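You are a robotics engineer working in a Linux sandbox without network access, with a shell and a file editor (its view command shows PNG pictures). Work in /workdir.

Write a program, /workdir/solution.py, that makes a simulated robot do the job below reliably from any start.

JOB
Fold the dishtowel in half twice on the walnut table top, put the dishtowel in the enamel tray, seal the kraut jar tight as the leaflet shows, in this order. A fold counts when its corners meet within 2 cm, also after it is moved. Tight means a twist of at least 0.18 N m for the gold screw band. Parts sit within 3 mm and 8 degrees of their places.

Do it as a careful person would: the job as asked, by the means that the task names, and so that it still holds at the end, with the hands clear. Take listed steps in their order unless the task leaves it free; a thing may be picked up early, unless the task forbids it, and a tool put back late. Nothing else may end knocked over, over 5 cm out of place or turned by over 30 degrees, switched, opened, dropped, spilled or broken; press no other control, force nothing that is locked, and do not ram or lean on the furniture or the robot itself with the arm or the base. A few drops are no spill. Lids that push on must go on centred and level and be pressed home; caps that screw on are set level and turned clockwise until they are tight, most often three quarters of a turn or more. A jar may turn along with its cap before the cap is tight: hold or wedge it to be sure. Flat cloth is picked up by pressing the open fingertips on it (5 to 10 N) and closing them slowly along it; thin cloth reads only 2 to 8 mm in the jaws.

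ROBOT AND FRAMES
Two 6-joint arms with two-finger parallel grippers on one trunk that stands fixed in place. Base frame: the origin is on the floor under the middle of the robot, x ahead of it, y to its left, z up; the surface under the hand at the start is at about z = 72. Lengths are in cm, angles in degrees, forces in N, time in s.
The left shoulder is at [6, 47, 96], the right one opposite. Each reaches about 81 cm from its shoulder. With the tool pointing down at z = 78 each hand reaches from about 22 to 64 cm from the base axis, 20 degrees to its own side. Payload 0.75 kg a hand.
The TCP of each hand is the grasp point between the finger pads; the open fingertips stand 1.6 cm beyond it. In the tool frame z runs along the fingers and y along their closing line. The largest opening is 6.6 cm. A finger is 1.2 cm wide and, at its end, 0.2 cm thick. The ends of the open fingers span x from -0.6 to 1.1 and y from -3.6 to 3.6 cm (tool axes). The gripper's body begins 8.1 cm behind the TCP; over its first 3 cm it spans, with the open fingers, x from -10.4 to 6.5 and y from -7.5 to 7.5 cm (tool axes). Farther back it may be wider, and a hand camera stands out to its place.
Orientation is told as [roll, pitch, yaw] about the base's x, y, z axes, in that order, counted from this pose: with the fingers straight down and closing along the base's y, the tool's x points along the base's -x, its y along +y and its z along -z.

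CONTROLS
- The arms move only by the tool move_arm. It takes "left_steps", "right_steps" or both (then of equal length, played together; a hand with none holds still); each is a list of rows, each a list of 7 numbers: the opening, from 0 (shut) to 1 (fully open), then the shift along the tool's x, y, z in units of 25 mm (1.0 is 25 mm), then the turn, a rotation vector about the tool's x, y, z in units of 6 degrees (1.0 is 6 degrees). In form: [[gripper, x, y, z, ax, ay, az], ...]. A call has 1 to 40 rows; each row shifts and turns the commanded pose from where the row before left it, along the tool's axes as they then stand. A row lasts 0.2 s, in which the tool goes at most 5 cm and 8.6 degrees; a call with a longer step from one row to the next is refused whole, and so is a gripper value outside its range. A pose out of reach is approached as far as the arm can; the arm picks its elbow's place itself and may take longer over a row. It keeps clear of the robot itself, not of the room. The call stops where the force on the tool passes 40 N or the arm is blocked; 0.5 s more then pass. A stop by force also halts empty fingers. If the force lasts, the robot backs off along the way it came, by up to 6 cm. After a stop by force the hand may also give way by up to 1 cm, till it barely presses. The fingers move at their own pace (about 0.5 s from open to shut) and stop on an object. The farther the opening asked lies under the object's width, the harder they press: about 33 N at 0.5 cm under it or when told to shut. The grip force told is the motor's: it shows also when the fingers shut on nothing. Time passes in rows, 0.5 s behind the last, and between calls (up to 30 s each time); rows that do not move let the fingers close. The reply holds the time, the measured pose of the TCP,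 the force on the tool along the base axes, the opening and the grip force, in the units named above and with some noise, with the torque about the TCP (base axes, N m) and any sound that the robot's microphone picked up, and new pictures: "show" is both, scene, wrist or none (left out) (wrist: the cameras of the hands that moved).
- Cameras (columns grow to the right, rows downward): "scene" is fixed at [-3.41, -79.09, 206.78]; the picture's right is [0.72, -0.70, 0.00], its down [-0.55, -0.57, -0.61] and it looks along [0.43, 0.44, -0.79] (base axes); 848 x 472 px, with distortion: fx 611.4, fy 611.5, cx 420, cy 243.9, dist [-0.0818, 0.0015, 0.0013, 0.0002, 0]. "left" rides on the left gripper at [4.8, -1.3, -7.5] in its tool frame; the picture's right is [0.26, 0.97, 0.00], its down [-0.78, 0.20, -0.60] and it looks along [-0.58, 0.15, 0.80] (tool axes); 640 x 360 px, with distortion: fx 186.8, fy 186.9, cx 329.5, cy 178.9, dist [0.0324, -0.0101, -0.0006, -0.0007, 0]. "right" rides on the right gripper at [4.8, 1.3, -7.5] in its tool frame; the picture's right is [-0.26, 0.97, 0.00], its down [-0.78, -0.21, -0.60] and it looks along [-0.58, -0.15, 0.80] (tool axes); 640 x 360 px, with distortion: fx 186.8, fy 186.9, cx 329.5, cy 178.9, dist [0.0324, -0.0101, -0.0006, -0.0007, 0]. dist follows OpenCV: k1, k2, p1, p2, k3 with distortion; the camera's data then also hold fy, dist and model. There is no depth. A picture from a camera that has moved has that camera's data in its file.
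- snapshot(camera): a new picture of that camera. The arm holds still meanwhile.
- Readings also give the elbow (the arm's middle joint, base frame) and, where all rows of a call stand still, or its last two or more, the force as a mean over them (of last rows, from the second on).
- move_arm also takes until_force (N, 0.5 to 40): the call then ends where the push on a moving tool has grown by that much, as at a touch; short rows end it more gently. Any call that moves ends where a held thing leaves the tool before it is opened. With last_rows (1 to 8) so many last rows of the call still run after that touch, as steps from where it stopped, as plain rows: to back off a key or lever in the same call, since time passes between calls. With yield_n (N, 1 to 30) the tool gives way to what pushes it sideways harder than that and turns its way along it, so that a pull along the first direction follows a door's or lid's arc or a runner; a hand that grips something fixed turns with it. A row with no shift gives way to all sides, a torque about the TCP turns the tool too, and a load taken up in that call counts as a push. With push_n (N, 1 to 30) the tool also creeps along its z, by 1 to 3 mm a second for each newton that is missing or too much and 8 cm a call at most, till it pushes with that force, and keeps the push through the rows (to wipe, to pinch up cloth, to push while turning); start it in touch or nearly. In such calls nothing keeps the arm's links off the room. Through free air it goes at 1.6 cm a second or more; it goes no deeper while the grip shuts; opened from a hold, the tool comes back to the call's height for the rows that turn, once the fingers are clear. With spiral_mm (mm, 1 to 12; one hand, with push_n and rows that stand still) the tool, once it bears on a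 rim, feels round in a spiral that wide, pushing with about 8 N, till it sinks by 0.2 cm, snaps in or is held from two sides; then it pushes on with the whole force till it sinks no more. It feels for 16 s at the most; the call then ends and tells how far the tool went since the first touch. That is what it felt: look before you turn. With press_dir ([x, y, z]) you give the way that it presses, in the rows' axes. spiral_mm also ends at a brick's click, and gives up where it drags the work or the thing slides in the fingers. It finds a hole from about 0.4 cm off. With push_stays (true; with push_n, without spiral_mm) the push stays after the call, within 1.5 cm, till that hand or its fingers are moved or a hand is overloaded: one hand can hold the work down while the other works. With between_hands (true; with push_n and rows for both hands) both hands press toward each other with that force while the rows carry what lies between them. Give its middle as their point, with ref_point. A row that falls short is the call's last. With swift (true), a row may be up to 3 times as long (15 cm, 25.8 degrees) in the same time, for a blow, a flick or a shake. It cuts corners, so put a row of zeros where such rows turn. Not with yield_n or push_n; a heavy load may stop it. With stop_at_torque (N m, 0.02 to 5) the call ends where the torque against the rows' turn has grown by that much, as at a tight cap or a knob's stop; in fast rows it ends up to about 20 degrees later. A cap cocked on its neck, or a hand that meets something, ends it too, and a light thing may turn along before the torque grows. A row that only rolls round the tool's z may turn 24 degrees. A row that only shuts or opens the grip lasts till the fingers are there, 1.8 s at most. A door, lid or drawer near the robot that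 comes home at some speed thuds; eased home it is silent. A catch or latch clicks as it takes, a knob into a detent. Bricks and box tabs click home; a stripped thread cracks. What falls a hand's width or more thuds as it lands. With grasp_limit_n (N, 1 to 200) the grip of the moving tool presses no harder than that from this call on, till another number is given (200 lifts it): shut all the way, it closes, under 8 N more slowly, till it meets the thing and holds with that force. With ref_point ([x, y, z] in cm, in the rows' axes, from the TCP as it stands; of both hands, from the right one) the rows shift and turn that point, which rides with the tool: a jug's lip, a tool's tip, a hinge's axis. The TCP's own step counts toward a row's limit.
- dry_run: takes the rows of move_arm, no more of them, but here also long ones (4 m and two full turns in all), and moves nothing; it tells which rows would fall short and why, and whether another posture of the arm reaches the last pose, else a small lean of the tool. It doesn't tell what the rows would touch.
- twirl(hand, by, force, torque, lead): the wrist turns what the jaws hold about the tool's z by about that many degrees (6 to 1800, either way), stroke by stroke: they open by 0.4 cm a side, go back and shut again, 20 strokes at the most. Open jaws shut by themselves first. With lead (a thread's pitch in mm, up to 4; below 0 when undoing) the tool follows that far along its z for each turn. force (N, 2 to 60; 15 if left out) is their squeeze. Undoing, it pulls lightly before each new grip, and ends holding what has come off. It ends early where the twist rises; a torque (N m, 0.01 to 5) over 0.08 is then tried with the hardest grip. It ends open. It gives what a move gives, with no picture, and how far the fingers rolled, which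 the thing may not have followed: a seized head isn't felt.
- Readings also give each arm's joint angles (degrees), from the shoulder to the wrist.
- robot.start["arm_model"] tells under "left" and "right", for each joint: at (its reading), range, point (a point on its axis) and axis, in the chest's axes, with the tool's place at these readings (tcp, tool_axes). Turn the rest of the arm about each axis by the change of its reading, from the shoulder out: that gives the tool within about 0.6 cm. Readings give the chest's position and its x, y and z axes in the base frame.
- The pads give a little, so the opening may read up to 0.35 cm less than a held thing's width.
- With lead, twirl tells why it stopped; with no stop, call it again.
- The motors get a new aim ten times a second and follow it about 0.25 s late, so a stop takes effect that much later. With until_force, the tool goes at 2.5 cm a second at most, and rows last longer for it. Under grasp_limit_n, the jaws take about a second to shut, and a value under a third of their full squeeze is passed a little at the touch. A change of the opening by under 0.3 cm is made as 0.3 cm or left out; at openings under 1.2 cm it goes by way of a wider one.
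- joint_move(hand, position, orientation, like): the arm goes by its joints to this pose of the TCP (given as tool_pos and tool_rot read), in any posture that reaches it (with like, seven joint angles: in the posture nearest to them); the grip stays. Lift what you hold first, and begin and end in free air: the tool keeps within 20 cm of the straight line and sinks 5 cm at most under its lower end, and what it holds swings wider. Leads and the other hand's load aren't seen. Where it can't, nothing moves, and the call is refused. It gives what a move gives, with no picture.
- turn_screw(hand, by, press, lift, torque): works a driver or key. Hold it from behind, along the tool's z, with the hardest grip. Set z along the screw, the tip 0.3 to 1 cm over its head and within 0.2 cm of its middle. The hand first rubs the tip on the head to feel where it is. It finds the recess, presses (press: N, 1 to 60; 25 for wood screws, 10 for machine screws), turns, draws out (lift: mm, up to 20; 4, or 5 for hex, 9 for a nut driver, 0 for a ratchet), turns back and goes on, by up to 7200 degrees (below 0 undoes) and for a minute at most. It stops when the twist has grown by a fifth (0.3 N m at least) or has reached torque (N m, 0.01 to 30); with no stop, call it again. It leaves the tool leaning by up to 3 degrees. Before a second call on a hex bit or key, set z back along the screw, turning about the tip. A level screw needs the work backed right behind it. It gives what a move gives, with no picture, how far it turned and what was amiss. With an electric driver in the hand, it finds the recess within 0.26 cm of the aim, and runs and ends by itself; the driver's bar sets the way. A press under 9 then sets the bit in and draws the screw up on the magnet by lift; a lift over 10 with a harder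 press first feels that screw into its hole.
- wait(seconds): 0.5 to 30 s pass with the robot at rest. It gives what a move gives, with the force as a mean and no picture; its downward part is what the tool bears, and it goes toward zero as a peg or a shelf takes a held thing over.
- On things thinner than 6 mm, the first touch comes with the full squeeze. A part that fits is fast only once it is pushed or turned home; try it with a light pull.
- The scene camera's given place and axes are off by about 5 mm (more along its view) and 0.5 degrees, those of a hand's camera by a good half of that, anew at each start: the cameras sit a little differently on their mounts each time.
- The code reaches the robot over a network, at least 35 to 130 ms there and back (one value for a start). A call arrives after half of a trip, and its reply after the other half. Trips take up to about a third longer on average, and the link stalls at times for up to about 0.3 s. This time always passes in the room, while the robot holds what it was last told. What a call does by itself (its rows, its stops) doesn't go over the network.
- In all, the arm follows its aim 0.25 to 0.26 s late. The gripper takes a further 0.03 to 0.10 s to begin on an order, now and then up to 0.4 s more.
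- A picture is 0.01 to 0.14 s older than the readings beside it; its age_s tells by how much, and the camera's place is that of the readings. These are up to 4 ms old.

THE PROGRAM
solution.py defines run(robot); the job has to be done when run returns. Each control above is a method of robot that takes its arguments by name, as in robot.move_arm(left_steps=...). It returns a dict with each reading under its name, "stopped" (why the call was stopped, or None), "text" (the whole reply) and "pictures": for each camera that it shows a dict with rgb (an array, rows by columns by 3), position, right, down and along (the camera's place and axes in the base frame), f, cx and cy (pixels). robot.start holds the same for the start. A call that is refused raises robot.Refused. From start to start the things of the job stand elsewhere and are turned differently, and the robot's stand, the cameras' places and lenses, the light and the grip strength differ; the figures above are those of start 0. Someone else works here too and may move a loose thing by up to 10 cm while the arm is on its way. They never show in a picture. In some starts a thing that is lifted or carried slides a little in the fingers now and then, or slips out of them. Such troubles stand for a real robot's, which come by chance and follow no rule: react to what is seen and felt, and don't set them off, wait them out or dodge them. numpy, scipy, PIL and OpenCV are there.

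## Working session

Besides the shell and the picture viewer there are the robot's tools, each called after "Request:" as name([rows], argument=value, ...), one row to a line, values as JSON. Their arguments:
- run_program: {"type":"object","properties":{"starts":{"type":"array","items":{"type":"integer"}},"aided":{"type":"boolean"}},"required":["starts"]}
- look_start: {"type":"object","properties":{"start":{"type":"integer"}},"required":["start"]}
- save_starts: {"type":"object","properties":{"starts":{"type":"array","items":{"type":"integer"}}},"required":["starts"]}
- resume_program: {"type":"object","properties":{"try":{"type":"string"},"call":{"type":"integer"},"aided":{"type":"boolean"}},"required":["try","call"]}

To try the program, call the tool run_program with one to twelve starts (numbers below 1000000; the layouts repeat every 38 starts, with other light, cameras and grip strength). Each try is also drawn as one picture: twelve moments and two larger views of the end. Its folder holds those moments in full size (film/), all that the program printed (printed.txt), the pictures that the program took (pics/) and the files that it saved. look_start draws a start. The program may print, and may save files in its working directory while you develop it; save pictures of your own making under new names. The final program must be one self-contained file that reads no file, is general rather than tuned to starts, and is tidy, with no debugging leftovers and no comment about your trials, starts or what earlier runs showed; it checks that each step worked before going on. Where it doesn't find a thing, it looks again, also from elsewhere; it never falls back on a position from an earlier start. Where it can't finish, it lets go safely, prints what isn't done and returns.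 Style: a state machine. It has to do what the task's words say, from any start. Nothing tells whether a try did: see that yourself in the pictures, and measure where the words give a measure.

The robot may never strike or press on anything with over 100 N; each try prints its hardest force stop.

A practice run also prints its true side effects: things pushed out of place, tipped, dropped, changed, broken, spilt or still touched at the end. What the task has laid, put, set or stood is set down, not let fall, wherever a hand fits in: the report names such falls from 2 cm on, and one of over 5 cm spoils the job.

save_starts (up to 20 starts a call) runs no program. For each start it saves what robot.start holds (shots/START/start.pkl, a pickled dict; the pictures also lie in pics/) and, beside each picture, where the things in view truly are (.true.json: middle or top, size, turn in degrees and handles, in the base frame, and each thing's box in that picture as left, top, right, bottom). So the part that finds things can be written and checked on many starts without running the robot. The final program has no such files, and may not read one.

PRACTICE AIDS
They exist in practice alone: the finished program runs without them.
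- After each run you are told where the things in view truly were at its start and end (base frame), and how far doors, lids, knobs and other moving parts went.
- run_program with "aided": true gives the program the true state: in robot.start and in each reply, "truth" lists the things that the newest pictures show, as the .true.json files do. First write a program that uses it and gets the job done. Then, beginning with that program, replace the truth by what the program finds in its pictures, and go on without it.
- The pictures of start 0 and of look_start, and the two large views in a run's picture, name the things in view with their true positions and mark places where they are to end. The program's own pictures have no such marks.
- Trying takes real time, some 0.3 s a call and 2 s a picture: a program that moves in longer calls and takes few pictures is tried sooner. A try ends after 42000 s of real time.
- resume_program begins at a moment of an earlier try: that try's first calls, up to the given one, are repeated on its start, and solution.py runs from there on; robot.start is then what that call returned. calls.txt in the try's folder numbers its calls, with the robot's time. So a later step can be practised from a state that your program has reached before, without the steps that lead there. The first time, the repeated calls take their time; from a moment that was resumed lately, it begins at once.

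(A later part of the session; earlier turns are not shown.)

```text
[35 t90] down REL c0(+1.8,-4.1) c3(-1.8,+4.1) c2(+2.2,+7.2) c1(+9.0,+1.6) max 11.3 z [0.1, 0.2, 0.1, 2.1] top 77.3 m [44.6, -20.8] e -90 w 0.48
[36 t93] carried D REL c0(+1.9,-4.1) c3(-1.9,+4.1) c2(+2.2,+7.1) c1(+8.8,+1.9) max 11.3 z [0.1, 0.2, 0.1, 1.7] top 77.6 m [44.8, -20.7] e -90 w 6.58
[36 t93] before cross REL c0(+1.4,-4.3) c3(-1.4,+4.3) c2(+3.0,+6.9) c1(+9.0,+1.0) max 11.3 z [0.1, 0.2, 0.1, 1.7] top 77.6 m [44.8, -20.7] e -84 w 6.58
[44 t107] taken REL c0(+1.5,-4.3) c3(-1.5,+4.3) c2(+2.7,+6.4) c1(+8.2,-0.2) max 10.8 z [0.1, 0.2, 0.1, 1.3] top 77.7 m [44.3, -19.8] e -84 w 0.42
[45 t114] hanging REL c0(+0.5,-5.4) c3(-0.5,+5.4) c2(+1.7,+9.8) c1(+11.0,+4.5) max 17.3 z [1.5, 0.3, 9.6, 3.4] top 91.5 m [59.6, -36.6] e -170 w 0.4
[46 t117] down REL c0(-1.1,-5.2) c3(+1.1,+5.2) c2(+11.9,+8.4) c1(+14.2,+2.0) max 18.8 z [2.1, 2.2, 3.0, 0.5] top 78.2 m [58.6, -38.7] e -170 w 0.4
[47 t120] spread REL c0(-1.4,-4.9) c3(+1.4,+4.9) c2(+17.1,+13.0) c1(+14.6,+1.6) max 25.8 z [2.1, 2.6, 3.3, 0.4] top 76.6 m [58.2, -39.5] e -170 w 5.41
[48 t122] carried cross REL c0(-1.6,-4.3) c3(+1.6,+4.3) c2(+17.2,+12.9) c1(+14.7,+1.5) max 25.5 z [2.3, 0.5, 3.7, 0.5] top 78.1 m [58.0, -39.6] e -170 w 5.38
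[49 t126] end REL c0(-1.6,-4.3) c3(+1.6,+4.3) c2(+17.2,+12.9) c1(+14.7,+1.5) max 25.5 z [2.3, 0.5, 3.7, 0.5] top 78.1 m [58.0, -39.6] e -170 w 6.58
== 14
[1 t0] ('slide', 'z', 6, 1.15, 'ridge', 'ridge') 24.5
[10 t29] fold1 [1.8 1.4] [[28.5, 20.7, 72.1], [29.0, -20.4, 72.1], [41.3, -20.7, 73.0], [42.1, 19.3, 74.7]]
[13 t37] turned [[-0.9000000000000021, 1.0, 0.0], [-1.1000000000000014, 1.0, 0.0]]
[14 t38] slid [[-2.700000000000003, 2.1999999999999993, 0.0], [-3.1999999999999993, 2.299999999999997, 0.0]]
[15 t40] closed 0.25 [[-2.1000000000000014, 1.4000000000000021, 0.29999999999999716], [-2.8000000000000007, 1.6999999999999993, 0.6000000000000085]] 38.00000000000001
[18 t53] hanging REL c0(-0.2,+1.3) c3(+0.2,-1.3) c2(-5.5,+2.9) c1(-7.6,+1.4) max 39.5 z [1.2, 1.7, 40.3, 39.7] top 114.4 m [34.8, -22.6] e -80 w 0.25
[19 t58] half laid REL c0(+0.3,+0.9) c3(-0.3,-0.9) c2(-20.1,+0.5) c1(-20.4,+0.3) max 28.1 z [0.1, 0.3, 19.4, 18.9] top 94.2 m [27.6, -15.0] e -80 w 0.25
[20 t60] falling REL c0(+0.3,+0.9) c3(-0.3,-0.9) c2(-5.6,-4.3) c1(-8.2,-2.5) max 13.9 z [0.1, 0.3, 11.5, 9.3] top 85.9 m [27.6, -15.0] e -79 w 0.25
[21 t64] landed REL c0(+0.3,+1.0) c3(-0.3,-1.0) c2(-0.4,-7.0) c1(-0.5,-4.0) max 8.0 z [0.1, 0.3, 0.5, 0.4] top 75.6 m [27.7, -15.0] e -79 w 0.25
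[22 t65] aimed REL c0(+0.2,+0.9) c3(-0.2,-0.9) c2(+0.6,-6.8) c1(+0.2,-3.9) max 7.8 z [0.1, 0.3, 0.6, 0.3] top 75.3 m [25.5, -14.8] e -79 w 0.25
[23 t67] aimed REL c0(+0.4,-0.0) c3(-0.4,+0.0) c2(+1.2,-5.8) c1(+0.5,-3.0) max 6.9 z [-3.1, -0.2, 0.6, 0.3] top 75.2 m [21.0, -14.4] e -79 w 0.25
[24 t71] released REL c0(+0.2,-0.6) c3(-0.2,+0.6) c2(+1.4,-4.4) c1(+0.6,-1.6) max 6.5 z [-5.0, -2.1, 0.2, 0.0] top 75.1 m [22.0, -14.0] e -79 w 6.55
[25 t73] folded REL c0(+0.2,-0.6) c3(-0.2,+0.6) c2(+1.0,-4.5) c1(+0.5,-1.6) max 6.5 z [-5.0, -2.1, 0.2, 0.0] top 75.1 m [22.0, -14.0] e -84 w 6.55
[25 t73] before ridge REL c0(+0.2,-0.6) c3(-0.2,+0.6) c2(+1.0,-4.5) c1(+0.5,-1.6) max 6.5 z [-5.0, -2.1, 0.2, 0.0] top 75.1 m [22.0, -14.0] e -84 w 6.55
[32 t86] taken REL c0(+0.1,-0.6) c3(-0.1,+0.6) c2(+0.9,-4.3) c1(+1.2,-0.3) max 6.5 z [-5.2, -2.2, 0.1, -0.4] top 77.2 m [22.0, -14.2] e -84 w 0.32
[33 t91] hanging REL c0(+0.6,-0.3) c3(-0.6,+0.3) c2(+0.8,-0.3) c1(+0.3,+0.7) max 4.3 z [5.5, 9.6, 9.1, 9.6] top 96.3 m [38.8, 0.2] e -90 w 0.32
[34 t95] down REL c0(-0.4,-0.3) c3(+0.4,+0.3) c2(+3.2,-0.2) c1(+3.0,+1.3) max 3.8 z [0.1, 0.1, 0.3, 0.1] top 77.2 m [41.1, -8.2] e -90 w 0.32
[35 t98] spread REL c0(-0.3,-0.4) c3(+0.3,+0.4) c2(+3.0,+0.7) c1(+2.6,+2.1) max 3.8 z [0.1, 0.1, 0.5, 0.1] top 76.3 m [37.4, -9.2] e -90 w 5.4
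[36 t100] carried ridge REL c0(-0.3,-0.4) c3(+0.3,+0.4) c2(+3.1,+0.6) c1(+2.6,+2.1) max 3.8 z [0.1, 0.1, 0.4, 0.1] top 76.0 m [37.4, -9.2] e -90 w 5.4
[36 t100] before ridge REL c0(+0.1,-0.5) c3(-0.1,+0.5) c2(+1.4,+2.8) c1(-0.0,+3.3) max 3.8 z [0.1, 0.1, 0.4, 0.1] top 76.0 m [37.4, -9.2] e -38 w 5.4
[44 t116] taken REL c0(-0.0,-1.0) c3(+0.0,+1.0) c2(+1.4,+3.4) c1(-0.1,+4.0) max 5.0 z [0.1, 0.1, 0.2, 0.1] top 76.3 m [38.1, -8.5] e -38 w 0.36
[45 t123] hanging REL c0(-1.0,-1.0) c3(+1.0,+1.0) c2(+2.0,+1.9) c1(+0.2,+0.6) max 4.2 z [2.9, 3.2, 2.2, 4.2] top 94.8 m [39.2, -30.0] e -26 w 0.36
[46 t127] down REL c0(-1.6,-1.7) c3(+1.6,+1.7) c2(+1.0,+4.7) c1(+1.4,+5.2) max 7.6 z [1.3, 1.0, 0.5, 0.8] top 77.4 m [44.7, -35.4] e -26 w 0.36
[47 t130] spread REL c0(-1.3,-1.9) c3(+1.3,+1.9) c2(+0.5,+3.9) c1(+1.5,+3.3) max 6.1 z [1.5, 0.8, 0.5, 1.1] top 77.2 m [44.0, -37.5] e -26 w 5.4
[48 t132] carried ridge REL c0(-1.3,-1.9) c3(+1.3,+1.9) c2(+0.2,+3.8) c1(+1.2,+3.1) max 6.0 z [1.4, 0.6, 0.5, 0.9] top 77.7 m [43.9, -37.4] e -26 w 5.44
[49 t134] end REL c0(-1.3,-1.9) c3(+1.3,+1.9) c2(+0.2,+3.8) c1(+1.2,+3.1) max 6.0 z [1.4, 0.6, 0.5, 0.9] top 77.7 m [43.9, -37.4] e -26 w 6.59
```

```bash
cd /workdir; cat dev/cl2.py; cat dev/cl7.py; cat dev/x13.py
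```

```text
def corners(): return np.array(TAP.T['dishtowel']['own_corners'])
def hull4(): return np.array(TAP.T['dishtowel']['corners'])
def cl(tag,rig): log(tag,' '.join(f"{a.name[0]}{a.pose[0].round(1).tolist()} w{a.width}" for a in rig.arms),'|',corners().tolist(),TAP.T['dishtowel']['top_z'])
def spread():
    C=corners(); return np.round([norm(C[i]-C[j]) for i,j in((0,3),(1,2),(0,1),(3,2),(0,2),(1,3))],1)
def flat(v): return np.asarray(v,float)*[1,1,0]
def tip_pose(tip,axes): return tip+UP*max(0.6*axes[2,0],-1.1*axes[2,0])-FINGER*axes[:,2],axes
def body_clear(pose):
    pts=np.array([[6.5,1.5,-6],[6.5,-1.5,-6],[6.5,1.5,-9],[6.5,-1.5,-9]]+[[x,y,z] for x in(-2.6,2.6) for y in(-7.5,7.5) for z in(-8.1,-11)]+[[3,0,-20],[-3,0,-20]])@pose[1].T+pose[0]
    return np.all((pts[:,0]>18.5)|(pts[:,2]>85))
def can(a,pose): return body_clear(pose) and a.reaches(*pose)
def eased(a,tip,axes):
    for lean in sorted(range(-24,46,3),key=abs):
        pose=tip_pose(tip,turn(np.cross(unit(flat(tip-a.shoulder)),UP)*lean)@axes)
        if a.reaches(*pose,3.5): return pose
    log('NO REACH',a.name,tip,a.joints_for(*tip_pose(tip,axes)).round()); return tip_pose(tip,axes)
def tilt_for(a,pts,hd,least=0):
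    for t in range(least,44,3):
        if all(a.reaches(*tip_pose(p,tool_axes(hd,t))) for p in pts): return tool_axes(hd,t)
    raise Trouble(f'no reach {a.name} {pts[0]} {hd}')
def up(p,z): return at_height(p,TABLE+z)
def home(rig,arms,show=None):
    rig.move({a:[raised(a.goal,max(0,84-a.goal[0][2])),(np.array([34,22*np.sign(a.shoulder[1]),93.]),tool_axes(-40*np.sign(a.shoulder[1]),10),JAWS)] for a in arms},speed=18,**({'show':show} if show else {}))
def approach(rig,jobs,w,z=3.):
    side=lambda a:Y*np.sign(a.shoulder[1])*max(0,min(12,np.sign(a.shoulder[1])*(a.goal[0]-jobs[a][0])[1]-6))
    rig.move({a:[(*eased(a,up(p+side(a),min(max(a.goal[0][2]-74,z+3),12)),A),w),eased(a,up(p,z+3),A),tip_pose(up(p,z),A)] for a,(p,A) in jobs.items()},speed=16,still=1)
    rig.settle(list(jobs),.2,2)
def shut(rig,arms,w0,n=4):
    rig.grip(arms,*np.linspace(w0,0,n+1)[1:],0)
    if rig.stopped: rig.grip(arms,0,0)
def pinch(rig,jobs,w0=6.,F=13,base=.2,tries=2):
    way=lambda a,lift=0.,push=0.:(*tip_pose(up(jobs[a][0],base+lift),jobs[a][1]),None,-UP*push)
    approach(rig,jobs,w0); todo=list(jobs)
    for k in range(tries):
        rig.move({a:[way(a),way(a,0,F+5*k)] for a in todo},speed=5,free=False,still=1,may_stop=True); shut(rig,todo,w0)
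        rig.move({a:[way(a),way(a,1.2)] for a in todo},speed=6,free=False,still=1,may_stop=True)
        todo=[a for a in jobs if a.width<.1]
        if not todo: return
        log('missed',[a.name for a in todo]); rig.grip(todo,w0)
    raise Trouble('missed')
def clamp(rig,jobs,w0=6.,z=.75):
    approach(rig,jobs,w0,4.5)
    rig.move({a:[tip_pose(up(p,z),A)] for a,(p,A) in jobs.items()},speed=5,still=1); rig.settle(list(jobs),.15,2)
    rig.move({a:[a.goal] for a in jobs},show='both'); shut(rig,list(jobs),w0,3)
def plough(rig,a,p,d,A,inset=4.5,t=.3,F=9,gap=1.,n=7):
    w0=min(6.5,inset+gap)
    def way(w,z=0.,push=0.):
        th=np.degrees(np.arcsin(min(t/max(w,1e-3),np.sin(np.radians(22)))))
        mid=up(p,z)+d*(inset-w/2*np.cos(np.radians(th)))+UP*w/2*np.sin(np.radians(th))
        return (*tip_pose(mid,turn(np.cross(d,UP)*th)@A),w,-UP*push)
    approach(rig,{a:(p+d*(inset-w0/2),A)},w0); rig.move({a:[way(w0),way(w0,0,F)]},speed=4,free=False,still=1)
    ws=list(np.linspace(w0,0,n+1)[1:])
    for k in range(3):
        rig.move({a:[way(w,0,F) for w in ws]},speed=4,free=False,still=3,may_stop=True)
        if not rig.stopped: break
        ws=[w for w in ws if w<a.width] or [0]
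    rig.move({a:[way(0),way(0,1)]},speed=6,free=False,may_stop=True)
def tip(a): return a.goal[0]+FINGER*a.goal[1][:,2]-UP*max(0.6*a.goal[1][2,0],-1.1*a.goal[1][2,0])
def release(rig,arms,w=3.,h=8,show='both'):
    rig.grip(arms,w/2,w)
    rig.move({a:[raised(a.goal,1.5),raised(a.goal,4),(*eased(a,tip(a)+UP*h,a.goal[1]),JAWS)] for a in arms},speed=10,**({'show':show} if show else {}))
def hang_and_lay(rig,fins,flap,end,yaw=0,roll=15,taut=.4,last=.8,lead=7):
    """fins: arm -> height of the fin above the tips; flap: length from the fold line; end: where the line is laid"""
    L,R=rig.arms; P={a:flat(tip(a)) for a in fins}; A={a:a.goal[1] for a in fins}; mid=(P[L]+P[R])/2; fin=np.mean(list(fins.values())); h=flap+1-fin
    o={a:P[a]-mid+unit(P[a]-mid)*taut+UP*(fin-fins[a]) for a in fins}; dphi=wrap(90+yaw-bearing(P[L]-P[R])); d=-toward(yaw)
    at=lambda a,p,t,r=0:eased(a,p+turn(UP*dphi*t)@o[a],turn(np.cross(UP,d)*r)@turn(UP*dphi*t)@A[a])
    path=[up(end+d*x,z) for x,z in[(-h-lead,h+1.2),(-h-1,h-1.8),(-h+3,h-4.5),(-2,3),(0,last+max(0,max(fins.values())-fin))]]; top=up(mid,h+2)
    rig.move({a:[at(a,up(mid,z),0) for z in(4,h/2,h-1)] for a in fins},speed=9,free=False)
    n=2+int(abs(dphi)/15)
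    rig.move({a:[at(a,top+(path[0]+UP*.8-top)*t*t,min(1,1.2*t),roll*t) for t in np.arange(1,n+1)/n] for a in fins},speed=10,still=3,show='both',free=False); cl('high',rig)
    rig.move({a:[at(a,p,1,roll*r) for p,r in zip(path,(1,1,.8,.4,.3))] for a in fins},speed=8,show='scene',free=False); cl('laid',rig)
def first_fold(rig,kind,E,ex):
    L,R=rig.arms; C=corners(); c=flat(C.mean(0)); v=unit(flat(C[0]-C[1]+C[3]-C[2])); u=np.cross(v,UP)
    if kind=='A':
        jobs={a:(c+v*s*15.1,tilt_for(a,[up(c+v*s*15.1,0)],bearing(u)-90*s)) for a,s in((L,1),(R,-1))}; flap=14.9
    else:
        shift=np.array([min(0,max(E+13,41)-c[0]),np.clip(-4-c[1],-3,3),0])
        if shift[0]<-2:
            jobs={a:(p:=c+v*s*13-u*10.5,tilt_for(a,[up(p,0),up(p+shift,0)],-90*s,6)) for a,s in((L,1),(R,-1))}; approach(rig,jobs,1.5,2)
            rig.move({a:[tip_pose(up(p,.2),A),(*tip_pose(up(p,.2),A),None,-UP*4),(*tip_pose(up(p+shift,.2),A),None,-UP*4),tip_pose(up(p+shift,4),A)] for a,(p,A) in jobs.items()},speed=6,free=False,may_stop=True,show='scene'); cl('dragged',rig); home(rig,rig.arms)
            C=corners(); c=flat(C.mean(0)); v=unit(flat(C[0]-C[1]+C[3]-C[2]))
        u=unit(flat(C[2]+C[3]-C[0]-C[1])); far,near=(L,R) if c[1]>0 else (R,L)
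        jobs={far:(c+u*9.5,tilt_for(far,[up(c+u*9.5,0)],bearing(u))),near:(c-u*9.5,tilt_for(near,[up(c-u*9.5,0)],bearing(u),15))}; flap=20.1
    log('jobs',[(a.name,p,angle(A[:,2],-UP).round()) for a,(p,A) in jobs.items()])
    pinch(rig,jobs); hang_and_lay(rig,{a:3 for a in jobs},flap,np.array([ex,np.clip(-3,c[1]-(2 if kind=='A' else 5),c[1]+(3 if kind=='A' else 5)),0]),lead=7 if kind=='A' else 5)
    release(rig,rig.arms); cl('end1',rig); log(spread())
def strip():
    """open corners left/right (mean of the layers), crease ends left/right"""
    C=corners(); C=C[np.argsort(-C[:,1])]; H=hull4(); H=H[np.argsort(H[:,0])[:2]]; H=H[np.argsort(-H[:,1])]
    return flat(C[:2].mean(0)),flat(C[2:].mean(0)),flat(H[0]),flat(H[1])
def spans(kind):
    C=corners(); pr=((0,1),(3,2)) if kind=='A' else ((0,3),(1,2)); l,r,a,b=strip(); log('spans',[norm(C[i]-C[j]).round(1) for i,j in pr],norm(a-b).round(1),spread()[:4],hull4().tolist())
def second_fold(rig,kind,how,D,ex):
    L,R=rig.arms; W,half=(14.9,20.1) if kind=='A' else (20.1,14.9); l,r,_,_=strip(); v=unit(l-r); u=np.cross(v,UP); hd=bearing(u); edge=(l+r)/2; crease=edge-u*(W-.9); spans(kind)
    far,near=(L,R) if edge[1]>0 else (R,L); side=lambda a:np.sign(a.shoulder[1]); fins={}
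    def pull(a,D,z):
        p=tip(a); rig.move({a:[eased(a,up(p-u*D*t,1.2+(z-1.2)*min(1,1.5*t)),a.goal[1]) for t in(.33,.66,1)]},speed=5,free=False,show='both'); cl('pulled',rig); spans(kind)
    def drop(a):
        rig.move({a:[(at_height(a.goal[0],TABLE+FINGER+2),a.goal[1])]},speed=5,free=False); release(rig,[a],4,7); cl('dropped',rig); spans(kind)
    home(rig,[near] if how=='c' else [far])
    if how=='a':
        p=crease+u*1.0; pinch(rig,{near:(p,tilt_for(near,[up(p,0)],hd,28 if kind=='A' else 21))},4.5,11,.4); pull(near,D,2.6); fins[near]=2.2
    if how=='c':
        plough(rig,far,edge,-u,tilt_for(far,[up(edge,0)],hd-90*side(far),18)); pull(far,-2,4.5); drop(far); home(rig,[far])
    if how in 'bc':
        p=crease+u*1.2; pinch(rig,{near:(p,tilt_for(near,[up(p,0)],hd-90*side(near),6))},4.5,4,.3); pull(near,D if how=='b' else 1,5); drop(near)
    l,r,a,b=strip(); edge=(l+r)/2; mid=(a+b)/2; u=unit(edge-mid); hd=bearing(u); fins[far]=max(half-norm(l-r)/2,1.5); jobs={}
    if how=='a': p=flat(tip(near)); u=unit(edge-p); hd=bearing(u)
    else:
        p=(crease-u*(D if how=='b' else 1)); p=mid+u*((p-mid)@u+2); jobs[near]=p,tilt_for(near,[up(p,0)],hd,30 if kind=='A' else 21); fins[near]=max(half-norm(a-b)/2,1.5)
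    q=p+u*(11.2 if kind=='A' else 15.5); jobs[far]=q,tilt_for(far,[up(q,0)],hd); log('clamp',p,q,fins.values())
    clamp(rig,jobs); cl('clamped',rig); spans(kind)
    hang_and_lay(rig,fins,half,np.array([ex,-2.,0]),taut=.3,last=1.2,lead=6)
    release(rig,rig.arms,3.5); cl('end2',rig); log(spread(),hull4().tolist())
def closeups(rig,h,a):
    c=corners().mean(0); out=bearing(c-hull4().mean(0))
    for dist,steep,hd in((15,10,out+180),(14,55,out+180),(14,55,out+120),(14,55,out+240)):
        try: h.look_at(a,c,dist,steep,hd)
        except Trouble as e: log(e)
def transfer(rig,h,how):
    R=rig.right; H=hull4(); c=flat(corners().mean(0)); k=norm(flat(H)-c).argmax(); tray=h.scene.boxes['tray']; t=flat(tray.middle); ax=tray.axes[:,0]
    o=flat(H[k]); nb=flat(H[(k+1)%4]),flat(H[(k-1)%4]); short,long=sorted(nb,key=lambda p:norm(p-o))
    if how=='mid':
        m=(o+short)/2; d=unit(o-long); p=m-d*1.8; hd=bearing(d)+90; hd+=180*(abs(wrap(hd-60))>90); A=tilt_for(R,[up(p,0)],hd,3)
        pinch(rig,{R:(p,A)},6.4,6,.3); cl('taken',rig); hh=18.; dphi=wrap(bearing(-ax)-bearing(d)); B=turn(UP*dphi)@A; end=t-ax*8
        path=[up(end+ax*x,z) for x,z in[(hh+5,hh+3.5),(hh,hh),(hh-4,hh-3.5),(2,4),(0,2)]]
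        rig.move({R:[eased(R,up(p-d*x,z),A) for x,z in((1,6),(6,14),(10,hh+4))]},speed=8,free=False,show='both',still=2); cl('up',rig); p=tip(R)
        rig.move({R:[eased(R,p+(path[0]-p)*s,turn(UP*dphi*s)@A) for s in(.25,.5,.75,1)]},speed=10,free=False,still=3,show='both'); cl('over',rig)
        rig.move({R:[eased(R,q,B) for q in path]},speed=8,free=False,show='both')
    else:
        d=unit(o-c); p=o-d*2.5; hd=bearing(d)+90; s=np.sign(np.cross(d,o-long)[2]); sense=min((1,-1),key=lambda g:abs(wrap(bearing(turn(UP*-s*37)@ax*g)+90)))
        e=turn(UP*-s*37)@ax*sense; end=t+e*10; dphi=wrap(bearing(e)-bearing(d))%360 if abs(wrap(bearing(e)-bearing(d)))>100 else wrap(bearing(e)-bearing(d))
        hd=min((hd,hd+180),key=lambda x:abs(wrap(x+dphi/2-30))); A=tilt_for(R,[up(p,0)],hd); pinch(rig,{R:(p,A)},6.,6,.3); cl('taken',rig)
        pre=end-e*30; way=[(p+(pre-p)*s,min(s*1.3,1),4) for s in(.25,.5,.75,1)]+[(end-e*x,1,z) for x,z in((24,5.5),(12,6),(3,4),(0,2))]; log('drag',d,e,dphi,pre,end)
        rig.move({R:[eased(R,up(q,z),turn(UP*dphi*s)@A) for q,s,z in way[:4]]},speed=8,free=False,show='both'); cl('pre',rig)
        rig.move({R:[eased(R,up(q,z),turn(UP*dphi*s)@A) for q,s,z in way[4:]]},speed=8,free=False,show='both')
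    release(rig,[R],4,12); cl('end3',rig); log(spread(),hull4().tolist())
def rel(tag):
    e,n=TAP.e,TAP.n; C=corners(); m=(C[0]+C[3])/2
    log(tag,'REL',' '.join(f"c{i}({(C[i]-m)@e:+.1f},{(C[i]-m)@n:+.1f})" for i in(0,3,2,1)),'max',spread().max(),'z',(C[[0,3,2,1],2]-72).round(1).tolist(),'top',TAP.T['dishtowel']['top_z'],'m',m[:2].round(1).tolist(),'e',round(bearing(e)),'w',TAP.rig.right.width)
def tray_frame(h):
    t=h.scene.boxes['tray']; ax=t.axes[:,0]*np.sign(t.axes[0,0]); return flat(t.middle),ax,np.cross(UP,ax)
def pair(i,j): C=corners(); return flat(C[i]+C[j])/2
def leaning(d,lam): return turn(np.cross(d,UP)*lam)
def jaw(a,p,z,d,lam,hd,w,ease=True):
    T=leaning(d,lam); q=up(p,z)+T@d*w/2; A=T@tool_axes(hd)
    return (*(eased(a,q,A) if ease else tip_pose(q,A)),w)
def fold1(rig,end,yaw,sense,lasts=(.8,.8)):
    L,R=rig.arms; C=corners(); c=flat(C.mean(0)); v=unit(flat(C[0]-C[1]+C[3]-C[2])); u=np.cross(v,UP)
    jobs={a:(c+v*s*15.1,tilt_for(a,[up(c+v*s*15.1,0)],bearing(u)-90*s)) for a,s in((L,1),(R,-1))}; pinch(rig,jobs)
    A={a:a.goal[1] for a in jobs}; h=12.9; o={a:v*s*15.45 for a,s in((L,1),(R,-1))}; dphi=wrap(yaw-bearing(u)); d=toward(yaw)*sense; last=dict(zip((L,R),lasts))
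    at=lambda a,p,t,r=0:eased(a,p+turn(UP*dphi*t)@o[a],leaning(-d,r)@turn(UP*dphi*t)@A[a])
    path=[up(end+d*x,z) for x,z in[(-h-(6 if sense<0 else 4),h+1.2+lasts[1]-.8),(-h-1,h-1.8),(-h+3,h-4.5),(-2,3),(0,0)]]; top=up(c,h+2); roll=15 if sense<0 else 10
    rig.move({a:[at(a,up(c,z),0) for z in(4,h/2,h-1)] for a in jobs},speed=9,free=False)
    rig.move({a:[at(a,top+(path[0]+UP*.8-top)*t*t,min(1,1.2*t),roll*t) for t in(.33,.66,1)] for a in jobs},speed=10,still=3,free=False)
    rig.move({a:[at(a,up(p,max(p[2]-72,last[a])),1,roll*r*(sense<0 or k<2)) for k,(p,r) in enumerate(zip(path,(1,1,.8,.4,.3)))] for a in jobs},speed=8,show='scene',free=False); cl('laid',rig)
    TAP.e,TAP.n=toward(yaw+90),-d; log('fold1',spread()[:2],hull4().tolist())
def away(rig,a):
    s=np.sign(a.shoulder[1]); rig.grip([a],1.5,3); rig.move({a:[raised(a.goal,1.5),raised(a.goal,4),(*eased(a,tip(a)+UP*9,a.goal[1]),JAWS),(np.array([33,30*s,95.]),tool_axes(-45*s,10))]},speed=14,show='scene')
def ends(): l,r=pair(0,3),pair(1,2); return l,r,unit(l-r)
def slide_in(rig,inset,lam,w,depth):
    R=rig.right; l,r,v=ends(); n=TAP.n; p0=flat(tip(R)); hd=bearing(n)-90; C0=corners()
    rig.move({R:[jaw(R,p0,.5,n,lam,hd,0)]},speed=8,free=False); l,r,v=ends(); n=np.cross(UP,v); hd=bearing(n)-90
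    p1=p0+v*((r-p0)@v+depth); p2=r+v*depth-n*inset
    rig.move({R:[jaw(R,p0,.4,n,lam,hd,w)]},speed=6,free=False,still=2,may_stop=True)
    rig.move({R:[jaw(R,p1,.4,turn(UP*-15)@n,lam,hd-15,w)]+[jaw(R,p1+(p2-p1)*s,.4,turn(UP*-k)@n,lam,hd-k,w) for k,s in((35,0),(55,.03),(72,.12),(85,.4))]},speed=8,free=False,show='both'); log('turned',(corners()-C0)[[1,2]].tolist())
    l,r,v=ends(); p2=r+v*depth-n*inset
    rig.move({R:[jaw(R,p2,.4,v,lam,hd-90,w)]},speed=5,free=False,show='both',still=1); log('slid',(corners()-C0)[[1,2]].tolist())
    rig.move({R:[jaw(R,p2,.4,v,lam,hd-90,x) for x in(w*.66,w*.33,0)]},speed=3,free=False,still=3,may_stop=True,show='both'); log('closed',R.width,(corners()-C0)[[1,2]].tolist(),angle(R.goal[1][:,2],-UP))
    l,r,v=ends(); return depth,(r-flat(tip(R)))@n
def rim_in(rig,inset,lam):
    R=rig.right; rig.grip([R],1.5,3); rig.move({R:[raised(R.goal,2),(*raised(R.goal,6),JAWS)]},speed=10,show='scene'); l,r,v=ends(); n=TAP.n; hd=bearing(v)-90; p=r-n*inset; log('on rim',corners().tolist())
    rig.move({R:[jaw(R,p-v*3,7,v,lam*.6,hd,5),jaw(R,p-v*2,1.2,v,lam,hd,5)]},speed=12,still=1,show='wrist')
    rig.move({R:[jaw(R,p+v*1.5,.9,v,lam,hd,5),jaw(R,p+v*2.2,1.8,v,lam,hd,4)]+[jaw(R,p+v*2.2,2,v,lam,hd,x) for x in(2.5,1.2,0)]},speed=4,free=False,still=3,may_stop=True,show='both'); log('closed',R.width,corners().tolist())
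    return 2.2,inset
def ridge_in(rig,inset):
    R=rig.right; l,r,v=ends(); n=TAP.n; p=r+v*5.02-n*inset; rig.grip([R],1.5,3); rig.move({R:[raised(R.goal,1.5),(*raised(R.goal,5),JAWS)]},speed=10,show='scene'); l,r,v=ends(); p=r+v*5.02-n*inset
    pinch(rig,{R:(p,tool_axes(bearing(v)-90))},6.3,13,.3); rig.call('snapshot',camera='right'); log('pinched',R.width,corners().tolist()); return 7.7,inset
def spread_out(rig,fixed,d,hd,z,F,w=5.4):
    """the finger at `fixed` stays, the other goes along d"""
    R=rig.right; at=lambda x,f,dz=0:(*tip_pose(up(fixed+d*x/2,z+dz),leaning(d,1.5)@tool_axes(hd)),x,-UP*f)
    rig.move({R:[at(0,0),at(0,F)]+[at(x,F) for x in np.linspace(0,w,7)[1:]]},speed=3,free=False,still=2,may_stop=True,show='both'); rel('spread')
    rig.move({R:[at(w,0),at(w,0,2),at(w,0,6)]},speed=8,free=False,show='both')
def land(rig,depth,inset,hd,power,lam,ridge=False):
    R=rig.right; e,n=TAP.e,TAP.n; Lf=20.1-depth-1.
    goal=lambda:pair(0,3)-e*depth-n*inset
    at=lambda g,s,z,l:jaw(R,g-e*(Lf-s),z,-e,l,hd,0)
    prof=lambda t:(Lf*t,1.4+(Lf-1.)*(1-t**power)**(1/power))
    rig.move({R:[at(goal(),*prof(t),lam*t**.5) for t in(0,.15,.3,.45)]},speed=9,free=False,show='both',still=1); rel('falling')
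    rig.move({R:[at(goal(),*prof(t),lam*t**.5) for t in(.6,.75,.87,.95,1)]},speed=7,free=False,show='both',still=1); rel('landed'); log('lean',angle(R.goal[1][:,2],-UP).round(),R.pose[0]-R.goal[0])
    if ridge:
        g=goal(); rig.move({R:[at(g,Lf,1.,0)]},speed=6,free=False); return spread_out(rig,g,e,hd,.5,3)
    off=np.zeros(3)
    for k in range(2):
        C=corners(); rise=(C[1,2]+C[2,2])/2-72.4; miss=pair(0,3)-pair(1,2)-e*(depth-np.sqrt(max(depth**2-min(rise,depth*.8)**2,0)))
        off=off+miss*np.minimum(1,3/max(norm(miss),1e-6)); g=goal()+off
        rig.move({R:[at(g,Lf,1.,lam)]},speed=4,free=False,show='scene',still=1); rel('aimed')
        if norm(miss)<.4: break
    rig.move({R:[jaw(R,g,1.,-e,lam,hd,x) for x in(1.2,2.5)]+[jaw(R,g+e*2.8,1.2,-e,lam,hd,2.5),jaw(R,g+e*3,7,-e,lam*.5,hd,JAWS)]},speed=5,free=False,show='both'); rel('released')
def flip(rig,depth,inset,stack,eb,power,lam):
    R=rig.right; v=TAP.e; s=np.sign(np.cross(TAP.e,TAP.n)[2]); e=toward(eb); n=np.cross(UP,e)*s; hd0=bearing(v)-90; p=flat(tip(R)); T=40.2-depth
    end=stack-n*inset; far=end-e*(T-7.5); hd=eb-90
    rig.move({R:[jaw(R,p+v*3,6,v,30,hd0,0),jaw(R,(p+far)/2+v*3,12,v,28,(hd0+hd)/2,0),jaw(R,far,15,e,25,hd,0)]},speed=10,free=False,show='scene',still=1); TAP.e,TAP.n=e,n; rel('dragged')
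    e=unit(pair(0,3)-n*inset-flat(tip(R))); TAP.e,TAP.n=e,np.cross(UP,e)*s; hd=bearing(e)-90; g=pair(0,3)-TAP.n*inset
    rig.move({R:[jaw(R,g-e*(T-14),17.5-depth+2,e,15,hd,0)]},speed=10,free=False); land(rig,depth,inset,hd,power,lam)
def zlay(rig,depth,inset,stack,eb,power,lam,ridge):
    R=rig.right; v=TAP.e; s=np.sign(np.cross(TAP.e,TAP.n)[2]); e=toward(eb); n=-np.cross(UP,e)*s; hd0=bearing(v)-90; p=flat(tip(R)); T=40.2-depth; hd=eb+90
    end=stack-n*inset; at=lambda q,z,h:jaw(R,q,z,v,0,h,0)
    rig.move({R:[at(p+v*3,6,hd0),at(p+v*10,17,hd0),at(p+v*12,28,hd0),at(end-e*4,T+1.5,(hd0+hd)/2),at(end+e*3,T+1.5,hd)]},speed=11,free=False,still=6,show='both'); TAP.e,TAP.n=e,n; rel('hanging')
    g=end+(flat(tip(R))-pair(0,3)+n*inset)@n*n
    rig.move({R:[at(g-e*x,T-z,hd) for x,z in((0,-.8),(4,1.8),(8,4.8),(16,12),(22,19))]},speed=10,free=False,show='both',still=1); rel('half laid')
    e=unit(pair(0,3)-n*inset-flat(tip(R))); TAP.e,TAP.n=e,-np.cross(UP,e)*s; land(rig,depth,inset,bearing(e)+90,power,lam,ridge)
def reframe():
    m=flat(corners().mean(0)); H=hull4()*[1,1,0]; o=H[norm(H-m).argmax()]; s=np.sign(np.cross(TAP.e,TAP.n)[2]); e=turn(-UP*s*36.5)@unit(m-o); TAP.e,TAP.n=e,np.cross(UP,e)*s; log('frame',bearing(e).round(),norm(m-o).round(1),hull4().tolist()); return m
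def side_for(a,p,d,spin,q): return min((bearing(d)+90,bearing(d)-90),key=lambda x:max(abs(k:=wrap(x-bearing(p-a.shoulder))),abs(k+spin+bearing(p-a.shoulder)-bearing(q-a.shoulder))))
def carry(rig,how,centre,ax):
    R=rig.right; m=reframe(); e,n=TAP.e,TAP.n; c=m-e*9.7-n*7.2
    p,g,half={'ridge':(m-e*3.2-n*7.45,e,9.7),'cross':(m-e*5.02-n*7.45,e,9.7),'loop':(m-e*19.3-n*7.3,-e,9.7),'side':(m-e*9-n*14.4,-n,7.2),'plough':(m-e*9-n*14.4,-n,7.2),'D':(m-e*3.5-n*14.4,-n,7.2)}[how]
    spin=wrap(bearing(ax)-bearing(e),180); hd=side_for(R,p,n if how=='ridge' else g,spin,centre); rel('before '+how)
    rig.move({R:[raised(R.goal,max(0,82-R.goal[0][2])),(*eased(R,up(p,9),tool_axes(hd)),JAWS)]},speed=16); depth=0
    if how in('ridge','cross'): pinch(rig,{R:(p,eased(R,up(p,0),tool_axes(hd))[1])},6.3,14,.5,1); depth=-2.5*(how=='cross')
    elif how in('plough','D'): plough(rig,R,p,-g,tilt_for(R,[up(p,0)],hd),5.2,.5); depth=-4.9
    else:
        lam=32; rig.move({R:[jaw(R,p+g*1.8,2,-g,lam,hd,6)]},speed=12,still=1); rig.settle([R],.2,2); depth=-2.6
        rig.move({R:[jaw(R,p+g*1.8,.1,-g,lam,hd,6),jaw(R,p+g*depth,.1,-g,lam,hd,6)]},speed=4,free=False,still=1,show='wrist',may_stop=True); rel('scooped')
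        rig.move({R:[jaw(R,p+g*depth,.3,-g,lam,hd,x) for x in(4.8,3.6,2.4,1.2,0)]},speed=2,free=False,still=3,may_stop=True)
        if rig.stopped: rig.grip([R],0,0)
    rig.call('snapshot',camera='right'); rel('taken'); q=p+g*depth; hh=half+(q-c)@g+(3 if how=='D' else 0); T=turn(UP*spin); g2=T@g; end=centre+T@(q-c)
    at=lambda x,z,s,l=0:jaw(R,x,z,-turn(UP*spin*s)@g,l,hd+spin*s,0)
    top=q-g*hh*.6; over=end-g2*(hh+1)
    rig.move({R:[at(q-g*.5,3.5,0,10),at(q-g*3,hh*.55,0),at(top,hh+4,0)]+[at(top+(over-top)*s,hh+4.5,s) for s in(.33,.66,1)]},speed=11,free=False,still=4,show='both',may_stop=True); TAP.e,TAP.n=T@e,T@n; rel('hanging')
    if R.width<.1: return
    lam=0 if how in('ridge','cross') else 25
    rig.move({R:[at(end-g2*x,z,1,lam*k) for x,z,k in((hh+.5,hh+.3,.2),(hh-3,hh-2.5,.5),(2.5,4.5,1),(0,1.6,1))]},speed=8,free=False,show='both',still=1); rel('down')
    if how=='cross': spread_out(rig,end,g2,hd+spin,.8,4)
    elif how=='ridge': spread_out(rig,end-T@n*0,T@n,hd+spin,.8,4)
    else: rig.move({R:[jaw(R,end,1.4,-g2,lam,hd+spin,x) for x in(1.5,3.5)]+[jaw(R,end+g2*1.5,3,-g2,lam,hd+spin,3.5),jaw(R,end+g2*2,8,-g2,0,hd+spin,JAWS)]},speed=6,free=False,show='both')
    rel('carried '+how)
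def top_view(rig,h,c,dist=22):
    try: h.look_at(rig.right,up(c,0),dist,10,bearing(c-rig.right.shoulder))
    except Trouble as e: log(e)
PLAN={0:('slide','flip',5,1.3,'loop','ridge'),2:('slide','z',5,1.3,'ridge','cross'),5:('slide','flip',7.5,1.5,'ridge','loop'),6:('slide','z',7.5,1.5,'cross','ridge'),11:('slide','z',3.5,1.3,'D','ridge'),13:('slide','flip',6,1.15,'plough','loop'),
      3:('rim','z',6,1.3,'side','plough'),8:('rim','flip',6,1.3,'side','D'),4:('ridge','z',7.5,1.3,'side','ridge'),7:('ridge','z',7.5,1.5,'plough','side'),44:('ridge','z',5,1.3,'D','cross'),14:('slide','z',6,1.15,'ridge','ridge')}
def experiment(tap):
    rig=new_rig(tap); scene,_=cached_calibration(rig); h=Handler(rig,scene); L,R=rig.arms; rig.call('snapshot',camera='scene')
    acq,how,inset,power,*carries=PLAN[START]; E=tap.T[NAMES['table']]['top'][0]-34.5; log(PLAN[START],E)
    t,ax,ay=tray_frame(h); yc=corners().mean(0)[1]; wall=max([q[1] for s in np.linspace(-1,1,9) if (q:=t+ay*11+ax*13.5*s)[0]<E+28]+[-99]); yo=float(np.clip(wall+23,yc-3,yc+1))
    if acq=='rim':
        c=t+ay*(10.7-5+20.1)-ax*4.5; fold1(rig,c-ax*5.3,bearing(ax),-1,(.8,3.6)); away(rig,L); depth,inset=rim_in(rig,inset,35)
    elif acq=='ridge':
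        fold1(rig,np.array([max(35,E+4.5),yo,0]),0,-1); away(rig,L); depth,inset=ridge_in(rig,inset)
    else:
        fold1(rig,np.array([max(41,E+14),yo,0]),0,1); depth,inset=slide_in(rig,inset,38,3,2.1); away(rig,L)
    log('grip',depth,inset); s=np.sign(np.cross(TAP.e,TAP.n)[2])
    if how=='flip':
        mid=np.array([max(34,E+8)+3*(acq!='slide'),max(wall+22,-7),0]); eb=112; flip(rig,depth,inset,mid+toward(eb+90)*s*7.45,eb,power,22)
    else:
        mid=np.array([max(38,E+11)+4*(acq!='slide'),max(wall+7,-24),0]); eb=-80; zlay(rig,depth,inset,mid+toward(eb-90)*s*7.45,eb,power,-15 if acq=='ridge' else 32,acq=='ridge')
    m=reframe(); c=m-TAP.e*9.7-TAP.n*7.2; top_view(rig,h,c); rel('folded')
    carry(rig,carries[0],np.array([max(38,E+12)+3*(acq!='slide'),max(wall+14,-16),0]),Y); carry(rig,carries[1],t,ax); top_view(rig,h,t,24); rel('end')
```

```bash
cd /workdir; for k in 11 13; do echo "== $k"; grep -E "REL|closed|slid|turned|pinched|fold1" runs/029_start$k/log.txt | cut -c1-190 | tail -n +$([ $k = 11 ] && echo 13 || echo 1); done; ls runs/029_start0/pics | tr '\n' ' '
```

```text
== 11
[24 t70] folded REL c0(-0.7,+1.7) c3(+0.7,-1.7) c2(+0.8,-0.2) c1(+0.3,+0.3) max 3.7 z [0.1, 0.1, 0.1, 0.5] top 75.7 m [30.5, -23.8] e -80 w 6.6
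[24 t70] before D REL c0(-0.7,+1.7) c3(+0.7,-1.7) c2(+0.8,-0.2) c1(+0.3,+0.3) max 3.7 z [0.1, 0.1, 0.1, 0.5] top 75.7 m [30.5, -23.8] e -80 w 6.6
[31 t82] taken REL c0(-1.0,+1.7) c3(+1.0,-1.7) c2(+0.8,-0.1) c1(+0.1,+0.2) max 3.9 z [0.1, 0.1, 0.1, 0.4] top 75.4 m [27.8, -23.0] e -80 w 0.74
[32 t86] hanging REL c0(-0.7,+0.2) c3(+0.7,-0.2) c2(-3.3,+0.7) c1(-3.7,+0.1) max 9.4 z [2.7, 8.3, 0.3, 0.1] top 91.2 m [24.0, -26.0] e -90 w 0.7
[33 t90] down REL c0(+0.0,+2.2) c3(-0.1,-2.2) c2(-5.2,+7.0) c1(-5.6,+6.5) max 10.5 z [0.1, 0.1, 0.3, 0.1] top 77.9 m [30.5, -27.8] e -90 w 0.72
[34 t92] carried D REL c0(-0.3,+2.6) c3(+0.3,-2.6) c2(-5.7,+6.0) c1(-6.1,+5.5) max 10.5 z [0.1, 0.1, 0.3, 0.1] top 77.7 m [29.6, -28.4] e -90 w 6.6
[34 t92] before ridge REL c0(-1.1,+2.3) c3(+1.1,-2.3) c2(-7.4,+3.8) c1(-7.6,+3.2) max 10.5 z [0.1, 0.1, 0.3, 0.1] top 77.7 m [29.6, -28.4] e -70 w 6.6
[41 t104] taken REL c0(-0.5,+2.2) c3(+0.5,-2.2) c2(-6.5,+3.5) c1(-6.4,+2.5) max 9.2 z [0.1, 1.3, 0.3, 0.1] top 77.5 m [27.0, -27.0] e -70 w 0.5
[42 t112] hanging REL c0(-1.1,+2.1) c3(+1.1,-2.1) c2(-2.2,+6.9) c1(-2.2,+6.8) max 18.2 z [13.3, 18.0, 2.6, 2.4] top 95.5 m [55.6, -35.6] e -154 w 0.43
[43 t116] down REL c0(-2.3,+3.0) c3(+2.3,-3.0) c2(-17.5,+4.1) c1(-17.8,+4.2) max 21.3 z [0.5, 0.5, 1.1, 1.0] top 77.9 m [41.6, -40.6] e -154 w 0.46
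[44 t119] spread REL c0(-2.1,+3.0) c3(+2.1,-3.0) c2(-18.6,+3.8) c1(-18.8,+4.0) max 22.0 z [0.5, 0.5, 0.8, 0.7] top 77.9 m [40.7, -40.9] e -154 w 5.4
[45 t121] carried ridge REL c0(-1.8,+2.9) c3(+1.8,-2.9) c2(-18.8,+3.8) c1(-19.0,+4.0) max 21.9 z [0.5, 0.5, 0.8, 0.6] top 77.9 m [40.4, -41.0] e -154 w 5.38
[46 t123] end REL c0(-1.8,+2.9) c3(+1.8,-2.9) c2(-18.8,+3.8) c1(-19.0,+4.0) max 21.9 z [0.5, 0.5, 0.8, 0.6] top 77.9 m [40.4, -41.0] e -154 w 6.58
== 13
[1 t0] ('slide', 'flip', 6, 1.15, 'plough', 'loop') 19.5
[10 t29] fold1 [1.7 1.2] [[28.0, 12.9, 72.1], [28.4, -28.1, 72.1], [40.8, -28.5, 72.8], [41.2, 11.6, 74.7]]
[13 t37] turned [[-1.0999999999999979, 1.2000000000000028, 0.0], [-1.3999999999999986, 1.2000000000000028, 0.0]]
[14 t39] slid [[-4.5, 3.400000000000002, 0.0], [-4.899999999999999, 3.400000000000002, 0.0]]
[15 t41] closed 0.27 [[-4.300000000000001, 3.0, 0.0], [-4.799999999999997, 3.0, 0.0]] 38.00000000000001
[18 t50] dragged REL c0(+0.7,+0.2) c3(-0.7,-0.2) c2(-37.1,+0.6) c1(-35.9,+0.9) max 39.3 z [0.1, 0.1, 11.0, 11.2] top 89.1 m [30.9, -7.3] e 112 w 0.25
[20 t54] falling REL c0(+0.8,+0.3) c3(-0.8,-0.3) c2(-8.1,-0.9) c1(-7.5,-1.3) max 13.0 z [0.1, 0.1, 9.6, 9.3] top 87.1 m [30.9, -7.4] e 104 w 0.25
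[21 t57] landed REL c0(+0.8,+0.4) c3(-0.8,-0.4) c2(-0.5,-0.6) c1(-0.4,-0.7) max 1.8 z [0.1, 0.1, 0.9, 0.6] top 77.2 m [30.8, -7.2] e 104 w 0.25
[22 t58] aimed REL c0(+0.7,+0.4) c3(-0.7,-0.4) c2(-0.4,-0.6) c1(-0.5,-0.7) max 1.7 z [0.1, 0.1, 0.8, 0.5] top 76.8 m [30.2, -6.8] e 104 w 0.25
[23 t60] aimed REL c0(+0.7,+0.4) c3(-0.7,-0.4) c2(-0.4,-0.2) c1(-0.4,-0.4) max 1.6 z [0.1, 0.1, 0.8, 0.5] top 77.1 m [29.2, -6.4] e 104 w 0.25
[24 t62] released REL c0(+0.7,+0.4) c3(-0.7,-0.4) c2(-0.7,+0.1) c1(-0.4,-0.2) max 1.7 z [0.2, 0.1, 0.6, 0.5] top 74.2 m [29.2, -6.5] e 104 w 6.55
[25 t65] folded REL c0(+0.8,+0.3) c3(-0.8,-0.3) c2(-0.7,+0.2) c1(-0.4,-0.2) max 1.7 z [0.2, 0.1, 0.6, 0.5] top 74.2 m [29.2, -6.5] e 113 w 6.55
[25 t65] before plough REL c0(+0.8,+0.3) c3(-0.8,-0.3) c2(-0.7,+0.2) c1(-0.4,-0.2) max 1.7 z [0.2, 0.1, 0.6, 0.5] top 74.2 m [29.2, -6.5] e 113 w 6.55
[32 t77] taken REL c0(+0.8,+0.3) c3(-0.8,-0.3) c2(-0.8,-0.4) c1(-0.4,-0.1) max 1.8 z [0.2, 0.1, 0.6, 0.4] top 76.5 m [28.0, -6.6] e 113 w 0.61
[33 t82] hanging REL c0(+0.2,+1.0) c3(-0.2,-1.0) c2(-0.1,+4.8) c1(-0.1,+4.3) max 7.0 z [1.5, 0.7, 4.7, 3.7] top 89.4 m [29.2, -8.8] e 90 w 0.44
[34 t85] down REL c0(+2.5,+0.1) c3(-2.5,-0.2) c2(+1.7,+0.8) c1(+1.3,+1.6) max 5.0 z [0.1, 0.1, 2.5, 2.6] top 76.6 m [32.0, -7.8] e 90 w 0.44
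[35 t88] carried plough REL c0(+2.6,+0.5) c3(-2.6,-0.5) c2(+1.6,+0.9) c1(+1.2,+1.6) max 5.3 z [0.2, 0.1, 2.5, 2.6] top 74.6 m [31.7, -7.7] e 90 w 6.57
[35 t88] before loop REL c0(+2.6,+0.6) c3(-2.6,-0.6) c2(+1.5,+1.0) c1(+1.1,+1.7) max 5.3 z [0.2, 0.1, 2.5, 2.6] top 74.6 m [31.7, -7.7] e 87 w 6.57
[40 t99] scooped REL c0(+2.6,+0.6) c3(-2.6,-0.6) c2(+1.5,+1.0) c1(+1.2,+1.7) max 5.3 z [0.2, 0.1, 2.5, 2.6] top 74.6 m [31.7, -7.7] e 87 w 5.98
[42 t102] taken REL c0(+2.4,+1.6) c3(-2.4,-1.6) c2(+0.4,+0.5) c1(+0.3,+1.1) max 5.8 z [0.1, 0.1, 0.7, 0.5] top 74.7 m [30.6, -7.7] e 87 w 0.88
[43 t109] hanging REL c0(+3.6,+0.4) c3(-3.6,-0.4) c2(+0.1,+3.1) c1(+1.2,+1.4) max 7.5 z [1.0, 2.6, 4.7, 3.4] top 94.9 m [34.6, -46.4] e 170 w 0.29
[44 t114] down REL c0(+4.4,+0.5) c3(-4.4,-0.5) c2(+0.3,+3.7) c1(+1.5,+1.9) max 9.0 z [1.7, 0.7, 0.5, 0.6] top 76.4 m [37.4, -45.6] e 170 w 0.36
[45 t117] carried loop REL c0(+4.4,+0.5) c3(-4.4,-0.5) c2(+0.4,+3.6) c1(+1.6,+1.9) max 9.0 z [1.7, 0.6, 0.5, 0.6] top 75.9 m [37.4, -45.7] e 170 w 6.59
[46 t120] end REL c0(+4.4,+0.5) c3(-4.4,-0.5) c2(+0.4,+3.6) c1(+1.6,+1.9) max 9.0 z [1.7, 0.6, 0.5, 0.6] top 75.9 m [37.4, -45.7] e 170 w 6.59
000_left.json 000_left.png 000_right.json 000_right.png 000_scene.json 000_scene.png 001_scene.json 001_scene.png 013_scene.json 013_scene.png 016_right.json 016_right.png 016_scene.json 016_scene.png 017_right.json 017_right.png 017_scene.json 017_scene.png 018_right.json 018_right.png 018_scene.json 018_scene.png 020_scene.json 020_scene.png 021_scene.json 021_scene.png 023_right.json 023_right.png 023_scene.json 023_scene.png 024_right.json 024_right.png 024_scene.json 024_scene.png 025_scene.json 025_scene.png 026_scene.json 026_scene.png 027_right.json 027_right.png 027_scene.json 027_scene.png 028_right.json 028_right.png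 033_right.json 033_right.png 036_right.json 036_right.png 037_right.json 037_right.png 037_scene.json 037_scene.png 038_right.json 038_right.png 038_scene.json 038_scene.png 039_right.json 039_right.png 039_scene.json 039_scene.png 047_right.json 047_right.png 048_right.json 048_right.png 048_scene.json 048_scene.png 049_right.json 049_right.png 049_scene.json 049_scene.png 050_right.json 050_right.png 050_scene.json 050_scene.png 051_right.json 051_right.png 051_scene.json 051_scene.png 052_right.json 052_right.png 
```

```bash
cd /workdir; cat dev/m1.py; cat dev/mont.py; cat runs/029_start0/calls.txt | cut -c1-120 | head -50
```

```text
import sys,glob; sys.path.insert(0,'/workdir/dev')
from mont import *
d=sys.argv[1]; out=sys.argv[2]; cols=int(sys.argv[3]); sc=float(sys.argv[4])
fs=[f'/workdir/runs/{d}/pics/{n}.png' for n in sys.argv[5:]]
mont(fs,f'/workdir/v/{out}.png',cols,sc)
import cv2,numpy as np,sys,glob
def mont(files,out,cols=2,scale=1.0,crop=None,flip=True,label=True):
    ims=[]
    for f in files:
        i=cv2.imread(f) if isinstance(f,str) else f
        if flip and not (isinstance(f,str) and 'scene' in f): i=i[::-1,::-1]
        if crop: i=i[crop[1]:crop[3],crop[0]:crop[2]]
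        i=cv2.resize(np.ascontiguousarray(i),None,fx=scale,fy=scale,interpolation=cv2.INTER_CUBIC if scale>1 else cv2.INTER_AREA)
        if label and isinstance(f,str): cv2.putText(i,f.split('/')[-1][:-4],(3,14),0,.5,(0,255,255),1)
        ims.append(i)
    H=max(i.shape[0] for i in ims);W=max(i.shape[1] for i in ims)
    ims=[cv2.copyMakeBorder(i,0,H-i.shape[0],0,W-i.shape[1],0) for i in ims]
    while len(ims)%cols: ims.append(np.zeros_like(ims[0]))
    cv2.imwrite(out,np.vstack([np.hstack(ims[i:i+cols]) for i in range(0,len(ims),cols)]))
1 0.1 s snapshot
2 4.7 s move_arm
3 5.9 s move_arm
4 7.1 s move_arm
5 9.2 s move_arm
6 16.6 s move_arm
7 18.6 s move_arm
8 20.8 s move_arm
9 24.6 s move_arm
10 28.2 s move_arm
11 30.2 s move_arm
12 31.5 s move_arm
13 35.9 s move_arm
14 37.7 s move_arm
15 39.5 s move_arm
16 40.7 s move_arm
17 43.9 s move_arm
18 47.9 s move_arm
19 49.3 s move_arm
20 52.2 s move_arm
21 55.6 s move_arm
22 56.9 s move_arm
23 57.9 s move_arm
24 60.8 s move_arm
25 62.8 s move_arm
26 64.6 s move_arm
27 66.6 s move_arm
28 67.7 s move_arm
29 70.3 s move_arm
30 73.5 s move_arm
31 73.5 s snapshot
32 78.9 s move_arm
33 83.5 s move_arm
34 86.4 s move_arm
35 90.0 s move_arm
36 91.6 s move_arm
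37 93.8 s move_arm
38 95.9 s move_arm
39 97.9 s move_arm
40 97.9 s snapshot
41 105.8 s move_arm
42 110.2 s move_arm
43 113.0 s move_arm
44 114.8 s move_arm
45 116.8 s move_arm
```

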